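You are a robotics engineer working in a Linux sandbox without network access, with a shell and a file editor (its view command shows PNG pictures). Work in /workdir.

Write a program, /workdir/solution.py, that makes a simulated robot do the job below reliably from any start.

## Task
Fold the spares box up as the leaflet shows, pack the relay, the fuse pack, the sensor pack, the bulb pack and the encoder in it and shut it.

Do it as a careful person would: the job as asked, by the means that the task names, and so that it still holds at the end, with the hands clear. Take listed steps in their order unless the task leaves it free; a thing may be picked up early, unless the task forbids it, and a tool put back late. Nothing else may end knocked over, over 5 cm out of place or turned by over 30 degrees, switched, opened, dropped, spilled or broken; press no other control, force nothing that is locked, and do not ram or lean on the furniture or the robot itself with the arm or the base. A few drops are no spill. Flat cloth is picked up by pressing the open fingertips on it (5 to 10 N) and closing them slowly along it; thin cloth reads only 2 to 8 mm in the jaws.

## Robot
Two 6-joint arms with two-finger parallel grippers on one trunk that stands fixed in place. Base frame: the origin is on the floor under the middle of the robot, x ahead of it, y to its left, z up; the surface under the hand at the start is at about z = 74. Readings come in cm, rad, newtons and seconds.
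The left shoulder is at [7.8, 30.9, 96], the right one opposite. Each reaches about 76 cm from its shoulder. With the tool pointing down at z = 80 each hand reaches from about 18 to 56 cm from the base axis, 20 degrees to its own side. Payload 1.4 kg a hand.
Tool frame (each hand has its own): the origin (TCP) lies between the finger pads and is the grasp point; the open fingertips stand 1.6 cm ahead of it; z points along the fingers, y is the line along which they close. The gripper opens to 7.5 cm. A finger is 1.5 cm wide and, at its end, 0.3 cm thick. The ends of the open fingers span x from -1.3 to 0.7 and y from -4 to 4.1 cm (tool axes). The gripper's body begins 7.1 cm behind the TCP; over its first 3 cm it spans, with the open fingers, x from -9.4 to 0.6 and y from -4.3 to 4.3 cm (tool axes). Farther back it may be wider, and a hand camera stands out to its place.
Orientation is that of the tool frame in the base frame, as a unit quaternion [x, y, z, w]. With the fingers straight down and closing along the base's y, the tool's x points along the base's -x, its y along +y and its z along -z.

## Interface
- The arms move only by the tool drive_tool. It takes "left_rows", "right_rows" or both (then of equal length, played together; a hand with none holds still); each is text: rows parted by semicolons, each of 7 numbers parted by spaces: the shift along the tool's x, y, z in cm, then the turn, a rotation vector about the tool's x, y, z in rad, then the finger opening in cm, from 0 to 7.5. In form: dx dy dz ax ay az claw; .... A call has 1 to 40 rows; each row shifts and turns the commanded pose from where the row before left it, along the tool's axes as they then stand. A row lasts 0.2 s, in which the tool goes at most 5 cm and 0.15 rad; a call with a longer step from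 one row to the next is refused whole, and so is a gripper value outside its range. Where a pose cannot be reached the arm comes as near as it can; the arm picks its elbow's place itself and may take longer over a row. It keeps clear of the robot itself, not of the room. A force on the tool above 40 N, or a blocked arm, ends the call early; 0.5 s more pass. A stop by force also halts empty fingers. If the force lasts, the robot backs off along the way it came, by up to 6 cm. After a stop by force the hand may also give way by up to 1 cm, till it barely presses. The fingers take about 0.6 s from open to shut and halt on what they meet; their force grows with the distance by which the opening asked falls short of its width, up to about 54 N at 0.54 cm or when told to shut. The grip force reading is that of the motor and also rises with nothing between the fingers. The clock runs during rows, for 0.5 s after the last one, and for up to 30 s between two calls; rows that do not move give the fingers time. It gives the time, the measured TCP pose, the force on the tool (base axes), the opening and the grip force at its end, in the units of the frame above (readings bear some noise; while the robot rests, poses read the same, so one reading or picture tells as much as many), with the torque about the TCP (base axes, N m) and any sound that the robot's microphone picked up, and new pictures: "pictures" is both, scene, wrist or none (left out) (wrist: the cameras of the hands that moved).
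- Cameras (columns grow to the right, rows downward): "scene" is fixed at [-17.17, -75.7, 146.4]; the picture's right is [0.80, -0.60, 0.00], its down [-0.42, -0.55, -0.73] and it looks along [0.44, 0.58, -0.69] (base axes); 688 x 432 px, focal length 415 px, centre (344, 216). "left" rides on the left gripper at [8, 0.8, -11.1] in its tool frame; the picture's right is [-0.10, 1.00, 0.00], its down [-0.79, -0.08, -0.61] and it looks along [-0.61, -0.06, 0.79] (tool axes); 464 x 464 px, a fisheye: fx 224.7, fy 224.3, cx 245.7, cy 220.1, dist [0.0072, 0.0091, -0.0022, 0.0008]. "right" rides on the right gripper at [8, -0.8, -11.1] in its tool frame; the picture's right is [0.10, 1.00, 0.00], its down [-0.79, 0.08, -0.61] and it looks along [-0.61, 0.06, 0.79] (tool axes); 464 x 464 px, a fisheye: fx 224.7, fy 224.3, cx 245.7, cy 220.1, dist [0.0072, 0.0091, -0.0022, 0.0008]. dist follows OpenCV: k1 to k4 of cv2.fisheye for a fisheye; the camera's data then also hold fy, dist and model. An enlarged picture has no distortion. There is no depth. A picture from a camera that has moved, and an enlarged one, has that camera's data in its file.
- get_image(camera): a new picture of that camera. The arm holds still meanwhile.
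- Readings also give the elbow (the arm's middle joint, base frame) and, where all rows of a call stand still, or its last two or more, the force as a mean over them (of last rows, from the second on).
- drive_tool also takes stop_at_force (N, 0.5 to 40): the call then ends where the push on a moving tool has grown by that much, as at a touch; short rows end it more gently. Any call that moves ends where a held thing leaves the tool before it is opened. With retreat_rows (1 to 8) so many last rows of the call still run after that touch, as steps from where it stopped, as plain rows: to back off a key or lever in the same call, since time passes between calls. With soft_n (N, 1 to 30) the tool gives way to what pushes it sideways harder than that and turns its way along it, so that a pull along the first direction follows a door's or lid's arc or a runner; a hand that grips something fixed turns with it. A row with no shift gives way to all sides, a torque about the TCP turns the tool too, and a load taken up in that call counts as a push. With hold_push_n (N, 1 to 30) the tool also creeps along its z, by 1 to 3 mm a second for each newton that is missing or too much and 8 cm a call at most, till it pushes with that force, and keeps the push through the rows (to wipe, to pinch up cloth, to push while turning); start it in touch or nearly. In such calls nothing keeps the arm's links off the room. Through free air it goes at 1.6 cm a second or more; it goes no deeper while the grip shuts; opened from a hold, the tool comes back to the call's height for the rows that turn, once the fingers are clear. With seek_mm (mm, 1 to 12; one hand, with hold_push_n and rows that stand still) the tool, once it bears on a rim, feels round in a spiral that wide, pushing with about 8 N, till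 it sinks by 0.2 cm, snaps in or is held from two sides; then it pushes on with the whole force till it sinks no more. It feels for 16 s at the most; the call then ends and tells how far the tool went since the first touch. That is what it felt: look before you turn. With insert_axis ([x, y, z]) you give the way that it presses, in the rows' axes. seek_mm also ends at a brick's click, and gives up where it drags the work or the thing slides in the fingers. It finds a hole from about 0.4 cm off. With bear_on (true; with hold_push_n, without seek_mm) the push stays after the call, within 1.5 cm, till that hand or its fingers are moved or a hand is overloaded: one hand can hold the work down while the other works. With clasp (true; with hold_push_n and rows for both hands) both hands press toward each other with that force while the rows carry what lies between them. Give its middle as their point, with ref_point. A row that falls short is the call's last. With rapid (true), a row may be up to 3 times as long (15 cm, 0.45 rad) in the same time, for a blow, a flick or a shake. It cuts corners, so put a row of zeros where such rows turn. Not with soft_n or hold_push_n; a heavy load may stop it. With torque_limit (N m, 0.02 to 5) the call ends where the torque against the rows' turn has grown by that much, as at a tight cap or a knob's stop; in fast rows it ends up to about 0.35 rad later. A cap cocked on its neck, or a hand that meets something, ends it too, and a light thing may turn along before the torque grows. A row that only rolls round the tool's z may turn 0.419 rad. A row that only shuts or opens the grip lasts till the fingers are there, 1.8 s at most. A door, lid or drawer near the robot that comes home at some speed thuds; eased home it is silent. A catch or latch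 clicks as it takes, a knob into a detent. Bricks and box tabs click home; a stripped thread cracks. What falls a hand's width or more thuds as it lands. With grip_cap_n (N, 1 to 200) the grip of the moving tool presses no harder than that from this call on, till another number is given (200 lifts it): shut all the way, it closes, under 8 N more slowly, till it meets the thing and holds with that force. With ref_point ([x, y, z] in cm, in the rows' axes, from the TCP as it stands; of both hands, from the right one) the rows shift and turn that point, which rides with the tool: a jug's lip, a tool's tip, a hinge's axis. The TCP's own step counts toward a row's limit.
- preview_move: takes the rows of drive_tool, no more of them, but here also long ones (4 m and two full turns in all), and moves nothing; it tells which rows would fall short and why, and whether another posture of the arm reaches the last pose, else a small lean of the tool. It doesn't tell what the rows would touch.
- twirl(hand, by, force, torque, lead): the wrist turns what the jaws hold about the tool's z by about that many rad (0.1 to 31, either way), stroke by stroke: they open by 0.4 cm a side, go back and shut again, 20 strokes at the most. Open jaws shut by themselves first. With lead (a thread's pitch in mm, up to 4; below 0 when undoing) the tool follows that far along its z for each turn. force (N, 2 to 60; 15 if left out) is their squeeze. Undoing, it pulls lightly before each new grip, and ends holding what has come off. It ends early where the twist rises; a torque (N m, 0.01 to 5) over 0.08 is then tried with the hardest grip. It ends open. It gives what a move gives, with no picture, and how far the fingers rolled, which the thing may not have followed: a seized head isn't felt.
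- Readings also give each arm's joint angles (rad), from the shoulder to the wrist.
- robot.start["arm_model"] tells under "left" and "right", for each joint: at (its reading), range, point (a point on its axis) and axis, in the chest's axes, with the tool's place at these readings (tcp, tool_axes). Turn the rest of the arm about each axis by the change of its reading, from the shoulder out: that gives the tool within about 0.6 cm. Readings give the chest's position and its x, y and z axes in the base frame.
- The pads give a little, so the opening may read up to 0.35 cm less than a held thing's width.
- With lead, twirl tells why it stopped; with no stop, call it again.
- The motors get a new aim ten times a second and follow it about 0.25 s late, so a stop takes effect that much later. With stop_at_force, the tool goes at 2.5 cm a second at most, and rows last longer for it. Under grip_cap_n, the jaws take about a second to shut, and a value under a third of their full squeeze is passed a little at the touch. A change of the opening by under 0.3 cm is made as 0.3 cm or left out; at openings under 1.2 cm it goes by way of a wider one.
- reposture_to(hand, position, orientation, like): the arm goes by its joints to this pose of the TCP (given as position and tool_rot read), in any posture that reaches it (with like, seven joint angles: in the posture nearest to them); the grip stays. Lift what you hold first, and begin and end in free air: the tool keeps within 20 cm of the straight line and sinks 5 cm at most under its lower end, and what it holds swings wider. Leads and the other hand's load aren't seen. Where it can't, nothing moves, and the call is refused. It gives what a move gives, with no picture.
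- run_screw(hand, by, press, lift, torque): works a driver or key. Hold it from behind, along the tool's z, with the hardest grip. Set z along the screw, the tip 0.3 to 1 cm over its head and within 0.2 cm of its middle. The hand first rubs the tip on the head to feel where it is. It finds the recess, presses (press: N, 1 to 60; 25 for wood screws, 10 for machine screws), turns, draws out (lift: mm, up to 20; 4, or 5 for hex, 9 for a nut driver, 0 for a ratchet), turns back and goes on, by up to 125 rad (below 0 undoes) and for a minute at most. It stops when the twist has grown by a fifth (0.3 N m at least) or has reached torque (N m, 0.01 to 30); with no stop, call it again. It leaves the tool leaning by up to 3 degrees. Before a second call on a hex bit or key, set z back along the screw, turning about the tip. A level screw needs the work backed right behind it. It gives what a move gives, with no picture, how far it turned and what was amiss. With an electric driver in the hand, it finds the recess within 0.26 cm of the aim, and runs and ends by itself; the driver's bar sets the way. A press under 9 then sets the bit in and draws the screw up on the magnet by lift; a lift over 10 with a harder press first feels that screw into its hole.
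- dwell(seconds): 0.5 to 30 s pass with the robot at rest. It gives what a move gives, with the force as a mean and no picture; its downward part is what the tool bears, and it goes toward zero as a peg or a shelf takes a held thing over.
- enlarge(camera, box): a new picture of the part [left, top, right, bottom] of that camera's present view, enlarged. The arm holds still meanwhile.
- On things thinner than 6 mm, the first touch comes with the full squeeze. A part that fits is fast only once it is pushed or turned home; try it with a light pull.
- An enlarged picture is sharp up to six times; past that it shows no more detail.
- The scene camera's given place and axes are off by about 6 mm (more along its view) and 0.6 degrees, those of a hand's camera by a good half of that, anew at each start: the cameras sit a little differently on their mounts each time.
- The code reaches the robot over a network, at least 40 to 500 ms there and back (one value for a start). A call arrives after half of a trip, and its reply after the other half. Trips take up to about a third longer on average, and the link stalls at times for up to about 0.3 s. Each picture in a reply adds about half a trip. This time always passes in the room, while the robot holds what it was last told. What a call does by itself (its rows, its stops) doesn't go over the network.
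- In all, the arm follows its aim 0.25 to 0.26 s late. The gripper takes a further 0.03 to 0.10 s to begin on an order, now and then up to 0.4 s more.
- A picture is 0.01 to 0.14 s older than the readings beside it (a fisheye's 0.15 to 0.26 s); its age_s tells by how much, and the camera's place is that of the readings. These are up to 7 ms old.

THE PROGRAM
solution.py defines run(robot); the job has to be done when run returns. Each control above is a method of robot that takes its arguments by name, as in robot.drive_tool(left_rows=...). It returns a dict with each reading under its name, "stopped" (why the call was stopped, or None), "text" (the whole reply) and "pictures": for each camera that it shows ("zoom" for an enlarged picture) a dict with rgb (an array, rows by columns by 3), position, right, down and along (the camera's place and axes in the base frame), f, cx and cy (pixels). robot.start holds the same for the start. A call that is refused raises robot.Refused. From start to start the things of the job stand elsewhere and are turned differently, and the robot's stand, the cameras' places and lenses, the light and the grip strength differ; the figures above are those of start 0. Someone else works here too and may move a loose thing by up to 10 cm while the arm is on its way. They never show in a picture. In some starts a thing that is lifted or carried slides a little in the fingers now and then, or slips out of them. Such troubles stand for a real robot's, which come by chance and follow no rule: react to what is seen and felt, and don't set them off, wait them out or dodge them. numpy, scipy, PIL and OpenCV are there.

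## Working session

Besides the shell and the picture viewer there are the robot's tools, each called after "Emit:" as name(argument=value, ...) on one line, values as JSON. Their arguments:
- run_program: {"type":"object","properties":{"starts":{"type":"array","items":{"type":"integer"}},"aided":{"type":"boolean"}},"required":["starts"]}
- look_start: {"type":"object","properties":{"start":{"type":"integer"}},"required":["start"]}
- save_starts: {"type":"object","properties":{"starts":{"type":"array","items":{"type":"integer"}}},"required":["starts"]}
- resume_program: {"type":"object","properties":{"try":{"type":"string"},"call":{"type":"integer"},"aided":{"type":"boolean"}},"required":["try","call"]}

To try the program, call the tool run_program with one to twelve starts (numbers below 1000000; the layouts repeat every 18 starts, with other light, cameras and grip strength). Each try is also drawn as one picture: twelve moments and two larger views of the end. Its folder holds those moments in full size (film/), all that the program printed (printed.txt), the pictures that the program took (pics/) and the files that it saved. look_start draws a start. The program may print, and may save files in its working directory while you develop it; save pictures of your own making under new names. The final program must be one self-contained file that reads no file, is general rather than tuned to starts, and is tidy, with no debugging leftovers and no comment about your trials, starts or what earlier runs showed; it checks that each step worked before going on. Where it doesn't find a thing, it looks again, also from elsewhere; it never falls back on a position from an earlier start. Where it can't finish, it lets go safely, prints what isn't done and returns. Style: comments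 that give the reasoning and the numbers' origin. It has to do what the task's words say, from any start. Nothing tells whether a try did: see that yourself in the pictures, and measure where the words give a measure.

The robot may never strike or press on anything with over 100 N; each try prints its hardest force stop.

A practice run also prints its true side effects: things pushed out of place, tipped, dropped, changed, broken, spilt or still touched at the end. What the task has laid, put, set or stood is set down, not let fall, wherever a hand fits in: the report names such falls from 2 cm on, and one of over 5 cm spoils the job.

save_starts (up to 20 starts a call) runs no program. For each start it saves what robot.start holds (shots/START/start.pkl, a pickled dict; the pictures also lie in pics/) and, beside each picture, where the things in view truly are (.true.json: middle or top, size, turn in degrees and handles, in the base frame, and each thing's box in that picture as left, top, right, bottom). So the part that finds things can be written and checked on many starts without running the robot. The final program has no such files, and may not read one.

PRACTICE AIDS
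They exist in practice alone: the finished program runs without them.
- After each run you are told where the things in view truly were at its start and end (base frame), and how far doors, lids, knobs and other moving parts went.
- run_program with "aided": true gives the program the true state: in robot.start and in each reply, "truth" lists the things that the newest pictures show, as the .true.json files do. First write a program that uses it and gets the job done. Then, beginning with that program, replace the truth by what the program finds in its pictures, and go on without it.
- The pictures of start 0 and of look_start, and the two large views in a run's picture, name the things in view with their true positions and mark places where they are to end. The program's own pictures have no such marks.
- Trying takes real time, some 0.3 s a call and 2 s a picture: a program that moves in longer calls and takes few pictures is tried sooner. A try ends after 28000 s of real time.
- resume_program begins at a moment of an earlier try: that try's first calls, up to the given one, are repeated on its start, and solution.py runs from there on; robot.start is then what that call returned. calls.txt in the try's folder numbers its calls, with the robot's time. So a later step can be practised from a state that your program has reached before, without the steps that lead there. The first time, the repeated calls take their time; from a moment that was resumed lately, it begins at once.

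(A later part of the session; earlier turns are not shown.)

```bash
cd /workdir; sed -i 's/^LAST=99/Item.stuck=False\nLAST=99/' dev3/hooks.py; sed -i 's/^LAST=4/Item.stuck=False\nLAST=4/' dev3/hooks4.py; cd tools; export OMP_NUM_THREADS=1 OPENBLAS_NUM_THREADS=1; (time python dry.py 054_start33 054_start24 053_start4 054_start30) > /tmp/dry.out 2>&1 &
cd /workdir; cat src/d_see.py src/e_room.py
```

```text
# ---------------------------------------------------------------------------------------------------- pictures
def camera_pose(picture):
    u, _, v = np.linalg.svd(np.column_stack([picture["right"], picture["down"], picture["along"]]))
    return pose(u @ v, picture["position"])


def sample(image, px):
    px = np.asarray(px, np.float32)
    rows = px.reshape(-1, px.shape[-2], 2)
    return cv2.remap(image, rows[..., 0], rows[..., 1], cv2.INTER_LINEAR).reshape(px.shape[:-1] + image.shape[2:])


def filled(shape, polygons):
    mask = np.zeros(shape, np.float32)
    for corners in polygons:
        cv2.fillPoly(mask, [np.clip(corners * 8, -4e4, 4e4).round().astype(np.int32)], 1, shift=3)
    return mask


def warmth(rgb):
    """About +0.10 on card, -0.14 on the blue table and 0 on grey; the 60 keeps grain in the dark from counting."""
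    return (rgb[..., 0] - rgb[..., 2]) / (rgb.sum(-1) + 60)


class View:
    """A picture with its camera, and with what its colours say about card and table."""

    def __init__(self, picture, T, centres, radii):
        """`centres` and `radii` are the balls that wrap the robot's arms."""
        self.T = T
        self.focal = np.array([picture["f"], picture.get("fy", picture["f"])])
        self.centre = np.array([picture["cx"], picture["cy"]]) - .5
        self.lens = [*picture["dist"][::-1], 1] if picture.get("model") == "fisheye" else None
        rgb = cv2.GaussianBlur(np.asarray(picture["rgb"], np.float32), (0, 0), .7)
        table = warmth(rgb) < -.1
        if table.sum() > 1000:                       # the table's blue serves as the white balance
            rgb *= np.float32([78, 104, 133]) / np.median(rgb[table], 0)
        self.rgb, self.warm, self.light = rgb, warmth(rgb), rgb.mean(-1)
        self.green = (rgb[..., 1] - (rgb[..., 0] + rgb[..., 2]) / 2) / (rgb.sum(-1) + 60)
        arms = np.zeros(self.light.shape, np.uint8)
        for centre, px, radius in zip(apply(inv(T), centres), self.pixel(centres), radii):
            if centre[2] > 0 and norm(centre) > radius + 1:
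                size = np.arcsin(min(radius / norm(centre), .9)) if self.lens else radius / centre[2]
                cv2.circle(arms, tuple(px.astype(int)), int(self.focal[0] * size), 1, -1)
        # Grey is floor or leaflet, unless an arm may be there; then it says nothing, like the fisheye's black corners.
        self.blind = (arms > 0) & (abs(self.warm) < .06) | (self.light < 8)
        card = np.clip((self.warm - .03) / .03, 0, 1) * (self.warm < .22) * (self.light < 225)
        blue = np.clip((-self.warm - .05) / .04, 0, 1)
        self.evidence = (card - np.maximum(blue, .6 * (self.warm < .02)) * ~self.blind).astype(np.float32)
        # A cut edge shows its flutes as a dark line on the card.
        closed = cv2.morphologyEx(self.light, cv2.MORPH_CLOSE, np.ones((9, 9), np.uint8))
        amid = cv2.blur(card.astype(np.float32), (11, 11))
        self.line = cv2.GaussianBlur(np.clip(1 - self.light / (closed + 1), 0, .5) * (amid > .7), (0, 0), 1.3)
        # At a panel's edge the colour steps by some 5 % a pixel; on bare card it changes by 1 %.
        slope = norm(np.stack([*np.gradient(np.log(self.light + 10)), *np.gradient(3 * self.warm)], -1))
        free = cv2.dilate(self.blind.astype(np.uint8), np.ones((5, 5))) == 0
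        self.step = cv2.GaussianBlur((np.minimum(slope, .08) - .025) * (amid > .25) * free, (0, 0), 1.5)

    def pixel(self, points, T=None):
        d = apply(inv(self.T if T is None else T), points)
        if self.lens is None:
            return self.centre + self.focal * d[..., :2] / np.maximum(d[..., 2:], 1e-2)
        r = norm(d[..., :2])[..., None] + 1e-9
        angle = np.arctan2(r, d[..., 2:])
        return self.centre + self.focal * d[..., :2] / r * angle * np.polyval(self.lens, angle ** 2)

    def ray(self, px):
        m = (np.asarray(px, float) - self.centre) / self.focal
        depth = np.ones_like(m[..., :1])
        if self.lens is not None:
            angle = r = norm(m)[..., None] + 1e-9
            for _ in range(5):
                angle = r / np.polyval(self.lens, angle ** 2)
            m, depth = m / r * np.sin(angle), np.cos(angle)
        return rotate(self.T, unit(np.concatenate([m, depth], -1)))

    def at_height(self, rays, z):
        return self.T[:3, 3] + rays * (z - self.T[2, 3]) / np.minimum(rays[..., 2:], -1e-3)

    def edges(self, box):
        """The box's rim points that are not hidden by it: their numbers, flat places, normals in the picture and
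        lengths in pixels, whether they have the background behind them, and whether they show a raised cut edge."""
        T = box.panels()[RIM_PANEL]
        p, out, up = apply(T, RIM), rotate(T, RIM_NORMAL), T[:, :3, 2]
        eye = self.T[:3, 3]
        px = self.pixel(p)
        along = self.pixel(p + .05 * np.cross(up, out)) - px
        n = unit(np.c_[along[:, 1], -along[:, 0]] + 1e-9)
        n *= np.sign(((self.pixel(p + .05 * out) - px) * n).sum(1) + 1e-9)[:, None]
        # Of the card's two faces, the one that reaches farther out in the picture makes the outline.
        face = np.sign(((self.pixel(p + .05 * up) - px) * n).sum(1)) * CARD / 2
        outer = self.pixel(p + face[:, None] * up)
        far = box.hit(eye, unit(p - eye))
        far[RIM_PANEL, np.arange(len(p))] = np.inf
        shown = np.flatnonzero(far.min(0) > norm(p - eye) - .5)
        clear = np.all([np.isinf(box.hit(eye, self.ray(outer + k * n), .1)).all(0) for k in (3.5, 7)], 0)
        line = ~clear & RIM_CUT & ((unit(eye - p) * out).sum(1) > .25) & (apply(inv(box.base), p)[:, 2] > 1)
        flat = RIM + (face * ~line)[:, None] * Z
        return shown, flat[shown], n[shown], norm(along)[shown] * .6 / .05, clear[shown], line[shown]

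    def agreement(self, box, inner=False):
        """Card-coloured pixels inside the box's outline less the table-coloured ones; with `inner`, also the steps
        of light along its cut edges, a full one weighing as much as a band of card 9 pixels wide."""
        px = self.pixel(apply(box.panels()[RIM_PANEL], RIM))
        mask = filled(self.light.shape, [px[RIM_PANEL == k] for k in range(len(NAMES))])
        score = cv2.sumElems(self.evidence * mask)[0]
        if inner:
            index, _, _, length, _, _ = self.edges(box)
            score += 150 * (sample(self.step, px[index]) * length)[RIM_CUT[index]].sum()
        return score

    def match(self, box, reach):
        """For each expected edge point, the pixel of the likeliest real edge within `reach` pixels across it."""
        index, flat, n, _, clear, line = self.edges(box)
        px = self.pixel(apply(box.panels()[RIM_PANEL[index]], flat))
        keep = (clear | line) & (sample(self.light, px) > 8)
        index, flat, n, line, px = index[keep], flat[keep], n[keep], line[keep], px[keep]
        if len(index) < 10:
            return index[:0], flat[:0], n[:0], n[:0], 0
        steps = np.arange(-reach - 3, reach + 3.01, .5)
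        path = px[:, None] + steps[:, None] * n[:, None]
        warm, evidence, dark = sample(self.warm, path), sample(self.evidence, path), sample(self.line, path)
        border = (warm[:, 4:-8] - warm[:, 8:-4]) * (evidence[:, :-12] > .3) * (evidence[:, 12:] < -.3)
        strength = np.where(line[:, None], dark[:, 6:-6] - .04, border) * np.exp(-.3 * (steps[6:-6] / reach) ** 2)
        best = strength.argmax(1)
        rows, mid = np.arange(len(best)), np.clip(best, 1, strength.shape[1] - 2)
        before, peak, after = (strength[rows, mid + k] for k in (-1, 0, 1))
        offset = steps[6:-6][best] + .5 * np.clip(.5 * (before - after) / np.minimum(before - 2 * peak + after, -1e-6), -.5, .5)
        found = (peak > .04) & (best == mid)
        # An outline point counts as refuted where the picture shows only card, or only table, on both sides of it.
        inner, outer = evidence[:, len(steps) // 2 - 6], evidence[:, len(steps) // 2 + 6]
        refuted = ~line & ~found & ((inner < -.5) | (outer > .5))
        return index[found], flat[found], n[found], (px + offset[:, None] * n)[found], refuted.sum()


def shifted(view, box, slack, unknown):
    """The box moved by up to `slack` cm, and by 4 degrees for each of them, to where its outline has card inside it
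    and table outside. Panels that swing with the `unknown` creases are left out."""
    known = ~CARRIES[[NAMES.index(n) for n in unknown]].any(0)
    steps = np.array(list(itertools.product(np.linspace(-1, 1, 11), repeat=3)))
    while slack > .6:
        index, flat, n, _, clear, _ = view.edges(box)
        use = clear & known[RIM_PANEL[index]]
        if use.sum() < 20:
            break
        p = apply(box.panels()[RIM_PANEL[index]], flat)[use][::2]
        across = unit(view.ray(view.pixel(p) + n[use][::2]) - view.ray(view.pixel(p))) * max(slack / 5, .3)
        moves = placed(turn(Z, 4 * slack * steps[:, 2]), box.base[:3, 3] + slack * steps * [1, 1, 0], box.base[:3, 3])
        inner, outer = (sample(view.evidence, view.pixel(apply(moves[:, None], p + s * across))) for s in (-1, 1))
        # Of places that fit alike, the nearest is taken.
        score = (np.minimum(inner, -outer) + .3 * (inner - outer)).sum(1) - 2 * norm(steps) ** 2
        box, slack = Box(moves[score.argmax()] @ box.base, box.angles), slack / 3
    return box


def swung(view, box, ranges, step):
    """The box with each of the creases, in turn, at the angle in its range that fits best, or at the nearest of those
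    that fit alike. A key of `ranges` may name several creases, parted by commas, that bend alike."""
    for names, (low, high) in ranges.items():
        tries = [box.bent(dict.fromkeys(names.split(","), a)) for a in np.linspace(low, high, int((high - low) / step) + 2)]
        box = max(tries, key=lambda b: view.agreement(b, True) - .4 * abs(b[names] - box[names]))
    return box


def decided(view, box, ranges):
    """Whether each of these creases fits clearly better as it is than at any angle that is 25 degrees or more away.
    One that is hidden or seen edge-on fits alike at many; 60 is what a strip of card 8 pixels square counts for."""
    others = [box.bent(dict.fromkeys(names.split(","), a)) for names, ends in ranges.items()
              for a in np.linspace(*ends, 14) if abs(a * len(names.split(",")) - box[names]) > 25]
    return view.agreement(box, True) > 60 + max((view.agreement(other, True) for other in others), default=-np.inf)


def search(view, box, slack, ranges):
    """Coarse fit of the box's place and of the angles in `ranges`."""
    box = shifted(view, box, slack, [n for names in ranges for n in names.split(",")])
    if len(ranges) == 2:                   # two creases may hide each other's error, so all their pairs are tried
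        grids = [[dict.fromkeys(names.split(","), a) for a in np.linspace(*ends, 9)] for names, ends in ranges.items()]
        box = max((box.bent({**a, **b}) for a, b in itertools.product(*grids)), key=view.agreement)
    box = swung(view, box, ranges, 4)
    for step in (.4, .2):
        for _ in range(8):
            best = max([box] + [box.moved(*(s * step * e * [1, 1, 3])) for e in np.eye(3) for s in (1, -1)], key=view.agreement)
            if best is box:
                break
            box = best
    return swung(view, box, ranges, 3)


def refine(view, box, lift, spread, reaches=(10, 6, 4, 3)):
    """Fine fit to the edges. `lift` (cm) and `spread` (degrees, for each crease) say how far the box may seem to be
    off the table and its creases off their known angles. Returns the box, the edge points that agree with it and
    the number that don't."""
    known = box.angles
    weight = 1 / np.r_[5, 5, lift, lift * 2, lift * 2, 15, spread[1:]] ** 2
    for reach in reaches:
        index, flat, n, seen, refuted = view.match(box, reach)
        if len(index) < 15:
            return box, None, refuted
        for _ in range(3):
            T = box.panels()
            p = apply(T[RIM_PANEL[index]], flat)
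            miss = ((view.pixel(p) - seen) * n).sum(1)
            slope = np.stack([((view.pixel(p + .01 * e) - seen) * n).sum(1) - miss for e in np.eye(3)], 1) / .01
            axes = np.vstack([np.eye(3), rotate(T, AXIS)[1:]])
            pivots = np.vstack([np.tile(T[0, :3, 3], (3, 1)), apply(T, PIVOT)[1:]])
            swings = (np.cross(axes, p[:, None] - pivots) * slope[:, None]).sum(-1) * np.radians(1)
            J = np.c_[slope, swings * np.vstack([np.ones((3, len(p))), CARRIES[1:, RIM_PANEL[index]]]).T]
            # Neighbouring points share their errors, so each counts as good to 2 pixels only.
            w = .25 / (1 + (3 * miss / reach) ** 2) ** 2
            off = np.r_[0, 0, T[0, 2, 3] - TABLE - CARD / 2, np.degrees([-T[0, 1, 2], T[0, 0, 2]]), 0, (box.angles - known)[1:]]
            x = -np.linalg.solve(J.T @ (J * w[:, None]) + np.diag(weight), J.T @ (w * miss) + weight * off)
            box = Box(pose(spin(np.radians(x[3:6])) @ T[0, :3, :3], T[0, :3, 3] + x[:3]), box.angles + np.r_[0, x[6:]])
    good = abs(miss) < 1.5
    return box, (index[good], flat[good], n[good], seen[good]), refuted + (~good).sum()


# The table is mapped in cells of 0.5 cm, over all that the arms can reach.
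CELL, CORNER = 0.5, np.array([-10.0, -90.0])
GRID = np.stack([*np.meshgrid(*(c + CELL * np.arange(n) for c, n in zip(CORNER, (220, 320))), indexing="ij"),
                 np.full((220, 320), TABLE)], -1)


def lookup(field, points):
    cell = np.clip(np.round((points[..., :2] - CORNER) / CELL).astype(int), 0, np.array(field.shape) - 1)
    return field[cell[..., 0], cell[..., 1]]


def find_blank(views):
    """The flat blank: where its shape covers the most card and the least table, tried every cm and 4 degrees."""
    seen = sum(sample(v.evidence, v.pixel(GRID[::2, ::2])) for v in views).astype(np.float32)
    best = -np.inf
    for yaw in range(0, 360, 4):
        shape = filled((73, 73), [(corners @ turn(Z, yaw)[:2, :2].T + 36)[:, ::-1] for corners in OUTLINE])
        # Card just outside the outline speaks against a place, too.
        score = cv2.filter2D(seen, -1, 2 * shape - cv2.dilate(shape, np.ones((5, 5))), borderType=cv2.BORDER_CONSTANT)
        cell = np.unravel_index(score.argmax(), score.shape)
        if score[cell] > best:
            best, box = score[cell], Box(pose(turn(Z, yaw), GRID[::2, ::2][cell] + CARD / 2 * Z))
    return box, best


# ---------------------------------------------------------------------------------------------------- the items
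# Length, width and height, measured on pictures. The encoder is round.
SIZES = {"relay": (3.6, 2.8, 2.2), "fuse pack": (5.5, 3, 1.8), "sensor pack": (6.6, 3, 2.2), "bulb pack": (4.8, 3.4, 2),
         "encoder": (3.8, 3.8, 2.4)}


class Item:
    """A thing to pack; T is the pose of the middle of its foot."""

    def __init__(self, name, T=None):
        self.name, self.T, self.size = name, T, np.array(SIZES[name])
        self.stuck = False             # whether the hands have failed to get it out of the way, so that plans must go round it
        grid = np.array(list(itertools.product(np.linspace(-1, 1, 7), np.linspace(-1, 1, 5), (0, 1, 2))))
        if name == "encoder":
            grid[:, :2] /= np.maximum(norm(grid[:, :2]), 1)[:, None]
        self.points = grid * self.size / 2

    def cloud(self):
        return apply(self.T, self.points)


def likeness(view, name, box, others):
    """Where the picture has this item's own colour, and how much each pixel speaks for the item (1) or for the table
    or card round it (-1). The packs have white labels; the encoder is dark grey, with glare and white print, so it
    is not looked for where the `others` (the other items' points) are."""
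    warm, green = view.warm, view.green
    # Light from the card dulls the blue of a pack in the box, but there it can't be taken for the table's blue.
    covered = lambda clouds: filled(warm.shape, [cv2.convexHull(view.pixel(cloud).astype(np.float32)) for cloud in clouds]) > 0
    boxed = covered([apply(box.base, list(itertools.product(np.linspace(-9, 9, 5), np.linspace(-7.4, 7.4, 5), (0, 2.4))))])
    colours = {"relay": (warm > .2) & (green > -.09), "fuse pack": (warm > .1) & (green < -.07),
               "sensor pack": warm < np.where(boxed, -.07, -.26), "bulb pack": green > .06}
    coloured = np.any(list(colours.values()), 0)
    # Shadows leave some half of the light round them. Where two colours meet, a thin band may look like table or card.
    level = view.light / (cv2.medianBlur(np.clip(view.light, 1, 255).astype(np.uint8), 61))
    ground = sum(cv2.morphologyEx(np.uint8(mask & ~coloured & (level > .48)), cv2.MORPH_OPEN, np.ones((4, 4)))
                 for mask in (warm < -.08, warm > .045)) > 0
    shown = ~view.blind & ~(covered(others if name == "encoder" else []) & ~ground)
    own = colours.get(name, ~ground & ~coloured) & shown
    return own, (np.where(ground, -1, own | ~coloured & (name != "relay")) * shown).astype(np.float32)


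def spot(view, name, box, others, wanted):
    """The places, among those that `wanted` allows, where the picture shows the item, with how well: up to 2 if the
    item's outline is full of it and has only table or card round it."""
    own, fits = likeness(view, name, box, others)
    item, cell, half = Item(name), .12, 70
    count, _, stats, middles = cv2.connectedComponentsWithStats(cv2.morphologyEx(own.astype(np.uint8), cv2.MORPH_CLOSE, np.ones((5, 5))))
    patch = np.stack([*np.meshgrid(*[cell * np.arange(-half, half + 1)] * 2), np.zeros((2 * half + 1,) * 2)], -1)
    found = []
    for k in range(1, count):
        ray = view.ray(middles[k])
        seed = view.at_height(ray, TABLE + item.size[2] / 2) - item.size[2] / 2 * Z
        scale = view.focal[0] / norm(seed - view.T[:3, 3])
        share = stats[k, cv2.CC_STAT_AREA] / scale ** 2 / item.size[:2].prod()
        if ray[2] > -.35 or scale < 3 or not (.4 if name in ("relay", "encoder") else .06) < share < 2.2 or not wanted(seed):
            continue
        # The picture and the item's outline are both cast on the table, where a shift is all that is left to find.
        middle = view.at_height(ray, TABLE)
        px, best = view.pixel(middle + patch), (-np.inf,)
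        seen = sample(fits, px)
        for yaws in ([0],) if name == "encoder" else (np.arange(0, 180, 12), np.arange(-8, 9, 2)):
            for yaw in yaws + (best[1] if len(best) > 1 else 0) * np.ones(1):
                cast = view.at_height(unit(apply(pose(turn(Z, yaw), seed), item.points) - view.T[:3, 3]), TABLE)
                shape = filled((101, 101), [cv2.convexHull(((cast - middle)[:, :2] / cell + 50).astype(np.float32))])
                ring = cv2.dilate(shape, np.ones((11, 11))) - shape
                score = cv2.matchTemplate(seen, shape / shape.sum() - ring / ring.sum(), cv2.TM_CCORR)
                _, top, _, (x, y) = cv2.minMaxLoc(score)
                if top > best[0]:
                    best = (top, yaw, x, y, shape)
        quality, yaw, x, y, shape = best
        tint = (sample(own.astype(np.float32), px)[y:y + 101, x:x + 101] * shape).sum() / shape.sum()
        if quality > 1 and tint > (.45 if name in ("relay", "encoder") else .08):
            found.append((quality, scale, pose(turn(Z, yaw), seed + cell * np.array([x + 50 - half, y + 50 - half, 0]))))
    return found


def find_item(views, name, box, others, wanted, least):
    """The place that most pictures agree on, as the nearest of them shows it; None if none fits better than `least`."""
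    found = [f for view in views for f in spot(view, name, box, others, wanted) if f[0] > least]
    if not found:
        return None
    places = np.array([T[:3, 3] for _, _, T in found])
    near = cdist(places, places) < 2.5
    group = near[(near @ [quality + .1 - least for quality, _, _ in found]).argmax()]
    return max(itertools.compress(found, group), key=lambda f: f[1] * (f[0] - 1))[2]


# ---------------------------------------------------------------------------------------------------- the room
def to_platform(points):
    """Distance to the plate that carries the arms (up to x = 15.5, z from 78 to 88.5), less the 1 cm that the robot
    itself keeps from it."""
    return np.hypot(np.maximum(points[..., 0] - 15.5, 0), np.maximum(abs(points[..., 2] - 83.25) - 5.25, 0)) - 1


class Room:
    """What stands on the table and has to stay. Only a cell that has shown the table's blue, or lay under the blank or
    an item, counts as free."""

    def __init__(self, views, blank, items=()):
        blue, white, seen = (np.zeros(GRID.shape[:2]) for _ in range(3))
        for v in views:
            px = v.pixel(GRID)
            # Far off, a pixel covers more than a cell, and small errors of the camera's angle count for much.
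            valid = (sample(np.float32(~v.blind), px) > .9) & (norm(GRID - v.T[:3, 3]) < (65 if v.lens else 200))
            # The table's warmth is -0.15, or down to -0.09 in glare. Dark metal mirrors it, and gets to -0.10.
            warm, light = sample(v.warm, px), sample(v.light, px)
            blue += valid * (warm < np.interp(light, [30, 70, 85, 105], [-.08, -.105, -.11, -.08])) * (warm > -.24) * (abs(sample(v.green, px)) < .04) * (1 if v.lens else .6)
            white += valid * (abs(warm) < .05) * (light > 140)
            seen += valid
        under = np.max([_inside(k, apply(inv(blank.base), GRID)) for k in range(len(NAMES))], 0) > -.7
        bare = ndimage.binary_opening(blue > np.clip(.3 * seen, np.minimum(1.5, .5 * seen), None), np.ones((3, 3)))
        patch, _ = ndimage.label(bare | under)
        bare &= patch == lookup(patch, blank.base[:3, 3])
        top = filled(bare.shape, [cv2.boxPoints(cv2.minAreaRect(np.argwhere(bare)[:, ::-1]))])
        self.inland = CELL * (ndimage.distance_transform_edt(top) - ndimage.distance_transform_edt(1 - top))
        for item in items:                 # seen aslant, an item hides some 2 cm of table behind it
            under |= cKDTree(item.cloud()).query(GRID, distance_upper_bound=3)[0] < 2.2
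        self.things = ndimage.binary_opening((self.inland > 1.5) & ~bare & ~under, np.ones((3, 3)))
        # The leaflets are the only tall things: white from most sides, and far wider than any label.
        tall = ndimage.binary_opening(self.things & (white > .4 * seen), np.ones((7, 7)))
        tall = ndimage.binary_dilation(tall, iterations=16, mask=self.things)
        doubt = self.things | ndimage.binary_opening((blue < 2.5) & ~under, np.ones((3, 3)))
        self.to_things, self.to_tall, self.to_doubt = (CELL * ndimage.distance_transform_edt(~mask) for mask in (self.things, tall, doubt))

    def gap(self, points):
        """Distance from points to the robot's own platform or the nearest thing on the table. All but the leaflets
        are taken to be 5 cm high, as the memory modules in their tray are. The leaflets lean back by some 19 degrees."""
        height = points[..., 2] - TABLE
        return np.min([to_platform(points), lookup(self.to_tall, points - .25 * height[..., None] * X),
                       np.hypot(lookup(self.to_things, points), np.maximum(height - 5, 0))], 0)
```

```bash
cd /workdir; cat src/f_hands.py src/g_survey.py
```

```text
# ---------------------------------------------------------------------------------------------------- moving
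# Where an idle hand waits (joint angles): folded up high on its own side, pointing down and away from the work.
PARKED = {"left": np.array([.5, -.2, 1.7, 1.2, 0, 0]), "right": np.array([-.9, -.2, 1.7, 1.2, 0, 0])}
NOTHING = np.zeros((0, 3))


class Hands:
    """Drives the arms, by aims for their joints, and keeps them off the room, the box, the items and each other."""

    def __init__(self, robot):
        self.robot, self.now = robot, dict(robot.start)
        self.arm = {h: Arm(robot.start, h) for h in HANDS}
        self.aim = {h: self.joints(h) for h in HANDS}
        self.claw = {h: OPEN for h in HANDS}
        self.bias = {h: np.zeros(6) for h in HANDS}      # how far the joints rest short of their aims
        self.adrift = set(HANDS)                         # hands whose aim is known only roughly, as after a stop
        self.room = self.box = self.carrier = None       # `carrier` is the hand that has an item, if one has
        self.loose, self.clicks = [], 0                  # the items that lie about, and the clicks heard

    def call(self, name, **arguments):
        try:
            self.now.update(getattr(self.robot, name)(**arguments))
        except self.robot.Refused as refusal:
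            raise Failed("the robot refused a move (%s)" % refusal) from None
        self.clicks += self.now["text"].count("click")

    def joints(self, h):
        return self.arm[h].joints(self.now[h + "_joint angles"])

    def pose(self, h):
        return self.arm[h].true_pose(self.joints(h))

    def opening(self, h):
        return self.now[h + "_opening"]

    def litter(self, but=None):
        return np.vstack([NOTHING] + [item.cloud() for item in self.loose if item is not but])

    def play(self, h, postures, claws=None, lead=0, step=4.0, still=0, repairs=8, pictures="none", **options):
        """Goes through the postures, with the aim `lead` beyond each, by at most `step` cm a row, and stays for `still`
        rows more. Returns why the robot stopped short, if it did."""
        arm, aims = self.arm[h], np.reshape(postures + lead, (-1, 6))
        claws = np.broadcast_to(np.clip(self.claw[h] if claws is None else claws, 0, OPEN), len(aims))
        path = [np.r_[self.aim[h], self.claw[h]]]
        for goal in np.c_[np.clip(aims, arm.low + .02, arm.high - .02), claws]:
            T = arm.read_pose(np.linspace(path[-1], goal, 11)[:, :6])
            D = inv(T[:-1]) @ T[1:]
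            count = 10 * max(norm(D[:, :3, 3]).max() / step, norm(rotvec(D[:, :3, :3])).max() / min(.14, step * .06))
            path += list(np.linspace(path[-1], goal, int(count) + 2)[1:])
        path = np.array(path + path[-1:] * still)
        for first in range(0, len(path) - 1, 40):
            part = path[first:first + 41]
            T = arm.read_pose(part[:, :6])
            D = inv(T[:-1]) @ T[1:]
            rows = ";".join(" ".join("%.6f" % v for v in row) for row in np.c_[D[:, :3, 3], rotvec(D[:, :3, :3]), part[1:, 6]])
            self.call("drive_tool", **{h + "_rows": rows}, **options, pictures=pictures if first + 41 >= len(path) else "none")
            self.aim[h], self.claw[h], why = part[-1, :6], part[-1, 6], self.now["stopped"]
            if why:
                row = re.search(r"row (\d+)", why)
                rest = path[first + min(int(row[1]) if row else 40, len(part) - 1):]
                self.stopped(h, rest[0, 6], repairs)
                # The robot also stops whenever card that pressed on the pads comes free, as it does in folding.
                if "held thing" in why and self.carrier != h and repairs:
                    return self.play(h, rest[:, :6], rest[:, 6], step=step, repairs=repairs - 1, pictures=pictures, **options)
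                return why
            if "out of reach" in self.now["text"]:
                self.aim[h] = self.joints(h) + np.broadcast_to(lead, aims.shape)[-1]
                self.adrift.add(h)
                return "out of reach"
        return None

    def stopped(self, h, claw, repairs):
        """After a stop the robot aims both hands where they stand, so one that holds the box down needs its push anew."""
        other, aim = OTHER[h], self.aim[OTHER[h]]
        self.aim, self.claw[h], self.adrift = {k: self.joints(k) for k in HANDS}, claw, set(HANDS)
        if repairs and norm(aim - self.aim[other]) > .1:
            self.play(other, aim, step=1.2, repairs=0)

    def follow(self, h, poses, claws=None, push=None, **options):
        """Goes through true tool poses. `push` is (force, point of the tool) for the hand to bear on something."""
        q = self.arm[h].solve(np.asarray(poses))
        return self.play(h, q, claws, self.bias[h] + (self.arm[h].give(q, *push) if push else 0), **options)

    def settle(self, h, T, claw=None, within=.25, **options):
        """Goes straight to T in free air, and aims off by what sag and friction leave, till the fingertips are there."""
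        here = self.pose(h)
        stopped = self.follow(h, blend(here, T, np.linspace(0, 1, int(norm(T[:3, 3] - here[:3, 3]) / 2.5) + 2)[1:]), claw, **options)
        for _ in range(2):
            if stopped or norm(apply(self.pose(h), TIP) - apply(T, TIP)) < within:
                break
            self.bias[h] = np.clip(self.bias[h] + self.arm[h].solve(T) - self.joints(h), -.06, .06)
            stopped = self.follow(h, T)
        if stopped:
            raise Failed("the %s hand did not get to the work (%s)" % (h, stopped))

    def resync(self, h):
        """Rows are steps from the robot's own aim, so in free air that aim is set anew wherever it may differ from ours."""
        if h in self.adrift:
            aim = self.joints(h)
            try:
                self.call("reposture_to", hand=h, position=self.now[h + "_position"], orientation=self.now[h + "_tool_rot"],
                          like=self.now[h + "_joint angles"])
            except Failed:                 # refused right beside the robot's own body; the rough aim will do to get away
                return
            self.aim[h] = aim
            self.adrift.discard(h)

    def wait(self, seconds):
        self.call("dwell", seconds=seconds)

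    def clearance(self, h, q, opening, cloud, other=None, tips=True):
        """The least gap (cm) between the arm at each posture and the table, the room, `cloud` and the other arm at the
        posture `other`. Without `tips`, the fingers' ends may touch the table."""
        c, r = self.arm[h].balls(q, opening)
        counts = np.where(tips | (np.arange(len(r)) >= TIPS), 0, np.inf)
        gap = np.minimum(self.room.gap(c), c[..., 2] - TABLE + counts)
        if len(cloud):
            gap = np.minimum(gap, cKDTree(cloud).query(c, distance_upper_bound=15)[0])
        if other is not None:
            c2, r2 = self.arm[OTHER[h]].balls(other, self.claw[OTHER[h]])
            gap = np.minimum(gap, (cdist(c.reshape(-1, 3), c2) - r2).min(-1).reshape(gap.shape) - 1)
        return (gap - r).min(-1)

    def route(self, h, goal, claw):
        """A way through the joints' space, straight if that is free, else by way of two postures; and whether it will do."""
        arm, start, cloud = self.arm[h], self.joints(h), np.vstack([self.box.cloud(), self.litter()])
        gap = lambda q: self.clearance(h, q, max(claw, self.opening(h)), cloud, self.joints(OTHER[h]))
        ends, tips = gap(np.array([start, goal])), apply(arm.read_pose(np.array([start, goal])), TIP)
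        length = lambda a, b: norm((a - b) * [2, 2, 1.5, 1, 1, .5])

        def short(a, b):
            # Near its ends a way can't be freer than they are; from there it should gain room quickly, up to 3 cm,
            # or 5 cm for an item, which stands out of the fingers.
            q = np.linspace(a, b, 24)
            wanted = (ends + .2 * norm(apply(arm.read_pose(q), TIP)[..., None, :] - tips)).min(-1)
            return np.maximum(np.minimum(wanted, 5 if self.carrier == h else 3) - gap(q) - .3, 0).max(0)

        if ends[1] < -.5 or not short(start, goal):
            return [goal], ends[1] >= -.5
        # The postures to choose from: those straight over the two ends, and some drawn by lot round them and between.
        over = arm.solve(np.array([raised(arm.true_pose(q), up) for q in (start, goal) for up in (0, 4, 9, 15)]))
        seeds = np.vstack([over, np.linspace(over[2], over[6], 5), [np.r_[q[0], PARKED[h][1:5], q[5]] for q in (start, goal)]])
        via = np.vstack([seeds, *(seeds + np.random.default_rng(0).normal(size=(10, *seeds.shape)) * [.2, .2, .3, .3, .2, .3])])
        via = np.clip(via, np.r_[arm.low[:2], .5, arm.low[3:]] + .08, arm.high - .08)
        first, last = short(start + 0 * via, via), short(via, goal + 0 * via)
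        total = (length(start, via) + 6 * first)[:, None] + length(via[:, None], via) + (length(via, goal) + 6 * last)
        for ranks in np.split(np.argsort(total, axis=None)[:2000], [40, 300]):
            i, j = np.unravel_index(ranks, total.shape)
            between = short(via[i], via[j])
            k = (total[i, j] + 6 * between).argmin()
            worst = max(first[i[k]], between[k], last[j[k]])
            if between[k] < .5:
                break
        if worst >= 1.7: print("    route", h, "worst %.1f" % worst, ends, start, goal, self.joints(OTHER[h]))  # dbg
        return [via[i[k]], via[j[k]], goal], worst < 1.7

    def travel(self, h, goal, claw=None, alone=False, **options):
        """Takes the hand through free air to these joint angles. Unless `alone`, the other hand may be sent away."""
        claw = self.claw[h] if claw is None else claw
        if claw < self.claw[h] - 3:        # fingers that are to be shut need less room on the way, too
            for _ in range(2):             # but first they rise, if they may still be astride a wall
                if self.clearance(h, self.joints(h), 0, self.box.cloud()) < 1:
                    self.play(h, self.arm[h].solve(raised(self.arm[h].true_pose(self.aim[h]), 2.5)))
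            self.play(h, self.aim[h], claw)
        for _ in range(2):
            self.resync(h)
            way, free = self.route(h, goal, claw)
            if not free and not alone:
                self.park(OTHER[h], alone=True)
                way, free = self.route(h, goal, claw)
            if not free:
                raise Failed("there is no free way for the %s hand" % h)
            if self.play(h, np.array(way), claw, self.bias[h], step=4.8, **options) not in (None, "out of reach"):
                raise Failed("the %s hand was stopped on its way" % h)
            if norm(self.joints(h) - goal) < .15:
                return
            self.adrift.add(h)
        raise Failed("the %s hand did not get to its place" % h)

    def park(self, h, alone=False):
        if norm(self.joints(h) - PARKED[h]) > .2:
            self.travel(h, PARKED[h], alone=alone)

    def withdraw(self):
        """From wherever a step broke off, each hand stops pushing, sets down what it carries, lets go and draws back."""
        for h in HANDS:
            if self.carrier == h and self.opening(h) > 1:
                T = self.pose(h)
                self.follow(h, raised(T, TABLE + .6 - apply(T, TIP)[2]), step=1, stop_at_force=10)
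            # The box may not be where it is thought to be, so a hand that is low or has a grip counts as near it, too.
            near = self.clearance(h, self.joints(h), self.opening(h), np.vstack([self.box.cloud(), self.litter()])) < 1.5
            if near or apply(self.pose(h), TIP)[2] < TABLE + 12 or self.opening(h) > self.claw[h] + .1:
                self.play(h, self.joints(h), lead=self.bias[h], step=2)
                self.play(h, self.aim[h], self.opening(h) + 2.5, still=2)
                back = self.pose(h) @ pose(p=-3 * Z)
                q = self.arm[h].solve(np.array([raised(back, up) for up in (0, 4, 8)]))
                self.play(h, np.vstack([self.joints(h), q[self.arm[h].room(q) > -5]]), lead=self.bias[h], step=2)
        self.carrier = None

    def retire(self):
        """Leaves both hands empty and, as far as they can get there, parked."""
        for move in (self.withdraw, lambda: self.park("left"), lambda: self.park("right")) if self.room else ():
            try:
                move()
            except Failed as failure:
                print("The hands may not be clear: %s." % failure)

    def picture(self, camera):
        """A hand's picture is up to 0.26 s older than the readings, so it is taken after a row of rest."""
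        if camera in HANDS:
            self.play(camera, self.aim[camera], pictures="wrist")
        if camera not in HANDS or self.now["stopped"]:
            self.call("get_image", camera=camera)
        picture = self.now["pictures"][camera]
        balls = [self.arm[h].balls(self.joints(h), self.opening(h)) for h in HANDS]
        return View(picture, self.arm[camera].camera(self.joints(camera)) if camera in HANDS else camera_pose(picture),
                    np.vstack([c for c, _ in balls]), np.concatenate([r + (.5 if h == camera else 2) for h, (_, r) in zip(HANDS, balls)]))

    def viewpoints(self, h, points, near, far, count=4000):
        """Postures at which the hand's camera is `near` to `far` cm from these points, and how well it sees each:
        1 above the fingertips, 0.4 lower down, where the fingers hide half of the picture, 0 outside it."""
        arm, random = self.arm[h], np.random.default_rng(0)
        along = unit(np.c_[random.uniform(-1.3, 1.3, (count, 2)), -np.ones(count)])
        R = frame(along, random.normal(size=(count, 3)))
        eye = points.mean(0) - along * random.uniform(near, far, (count, 1))
        q = arm.solve(pose(R @ turn(X, -random.uniform(8, 30, count)), eye) @ inv(arm.mount))
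        q = q[arm.room(q) > 10]
        q = q[self.clearance(h, q, OPEN, self.box.cloud(), PARKED[OTHER[h]]) > 5] if len(q) else q
        d = unit(apply(inv(arm.camera(q))[:, None], points))
        return q, ((abs(d[..., :2]).max(-1) < sin(50)) & (d[..., 2] > .4) & (d[..., 1] < .35)) * np.where(d[..., 1] < -.17, 1, .4)

    def vantage(self, points, eye, used=()):
        """Takes a camera to where it sees the points from near `eye`, but not from where it has been `used` already.
        Returns its hand."""
        choices = []
        for h in HANDS:
            q, shown = self.viewpoints(h, points, 20, 38)
            eyes = self.arm[h].camera(q)[:, :3, 3]
            cost = norm(eyes - eye) / 5 + 10 * (1 - shown.mean(1)) + .5 * norm(q - self.joints(h)) + sum(5 * (norm(eyes - e) < 9) for e in used)
            choices += [(cost.min(), h, q[cost.argmin()])] if len(q) else []
        if not choices:
            return None
        _, h, q = min(choices, key=lambda choice: choice[0])
        self.park(OTHER[h])
        self.travel(h, q, OPEN)
        return h


# ---------------------------------------------------------------------------------------------------- the survey
STIFF = np.full(len(NAMES), .01)       # a spread for creases that are known to be flat


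def calibrate(arms, blank, shots):
    """Fits both arms' calibrations and the flat blank's place to the edge points of all shots (hand, joints, view,
    points). Returns the blank, and the pixels by which each shot's points are off."""
    def misses(x):
        arms["left"].cal, arms["right"].cal = x[:48].reshape(2, 24) * Arm.SPREAD
        base = blank.moved(*x[48:]).base
        pixels = [((view.pixel(apply(base, flat), arms[h].camera(q)) - seen) * n).sum(1) for h, q, view, (_, flat, n, seen) in shots]
        # As in refine(), a point counts as good to 2 pixels. The blank may shift by some 2 cm against the scene's picture.
        return np.r_[np.concatenate(pixels) / 2, x[:48], x[48:] / [2, 2, 4]]

    x = least_squares(misses, np.r_[arms["left"].cal / Arm.SPREAD, arms["right"].cal / Arm.SPREAD, 0, 0, 0], max_nfev=6).x
    parts = np.split(2 * misses(x), np.cumsum([len(points[0]) for *_, points in shots]))
    for h, q, view, _ in shots:
        view.T = arms[h].camera(q)
    return blank.moved(*x[48:]), [np.sqrt(np.mean(part ** 2)) for part in parts[:-1]]


def overview(hands):
    """The scene's picture, and the blank as it shows it. If the blank is hidden, the hands move up and aside first."""
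    for _ in range(2):
        views = [hands.picture(camera) for camera in ("scene", *HANDS)]
        blank, score = find_blank(views)
        if score > 300:                    # a quarter of the blank's 1200 square cm
            return views[0], refine(views[0], search(views[0], blank, 3, {}), 1, STIFF)[0].flat()
        for h in HANDS:
            hands.resync(h)
            hands.play(h, PARKED[h])
    raise Failed("the blank is not in sight")


def tour(hands, h, scene, shots):
    """Adds to the shots the blank as this hand sees it from eight postures that are as unlike each other as can be.
    The left hand looks at the blank's front half, which is nearer to it."""
    hands.park(OTHER[h])
    chart = RIM[::10] if h == "right" else RIM[::10] * (1, .6, 1)
    places, shown = hands.viewpoints(h, apply(hands.box.base, chart) + (h == "left") * 10 * Y, 24, 45, 8000)
    share = (shown > 0).mean(1)
    places = places[share >= min(.8, np.sort(share)[-30:].min(initial=1))]
    chosen = list(places[:1])
    for _ in range(min(7, len(places) - 1)):
        chosen.append(places[norm((places[:, None] - chosen) * [2, 2, 2, 1.5, 1.5, 1]).min(1).argmax()])
    for q in sorted(chosen, key=lambda q: q[5]):
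        try:
            hands.travel(h, q)
        except Failed:                     # the other postures will do
            continue
        view = hands.picture(h)
        _, points, bad = refine(view, search(view, hands.box, 4, {}), 3, STIFF, (20, 12, 8, 5, 3))
        if points and len(points[0]) > 60 + bad:
            shots.append((h, hands.joints(h), view, points))
            hands.box, errors = calibrate(hands.arm, hands.box, shots)
            # True shots agree to under a pixel. One in which an edge was taken for its neighbour stands out once
            # there are enough others.
            while max(errors) > 1.5 and sum(shot[0] == h for shot in shots) > 3:
                del shots[np.argmax(errors)]
                hands.box, errors = calibrate(hands.arm, hands.box, shots)
            hands.room = Room([scene] + [shot[2] for shot in shots], hands.box)


def survey(hands):
    """Finds the blank, and uses it as a chart on which each arm learns where its hand truly is: the motors' readings
    are off by up to 6 degrees. The same pictures give the map of the table. Returns those pictures."""
    for _ in range(3):
        for arm in hands.arm.values():
            arm.cal = np.zeros(24)
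        scene, blank = overview(hands)
        hands.box, hands.room, shots = blank, Room([scene], blank), []
        for h in ("right", "left"):
            tour(hands, h, scene, shots)
        # The chart is good only if nobody has moved it meanwhile.
        fits = [refine(view, search(view, blank, 10, {}), .05, STIFF) for view in (scene, hands.picture("scene"))]
        moved = (all(points and len(points[0]) > 60 + bad for _, points, bad in fits) and
                 norm(apply(fits[0][0].base, RIM) - apply(fits[1][0].base, RIM)).mean() > 1.5)
        if not moved and min(sum(shot[0] == h for shot in shots) for h in HANDS) >= 4:
            return [scene] + [shot[2] for shot in shots]
        hands.park("left")
    raise Failed("the hands' cameras can't make out the blank")
```

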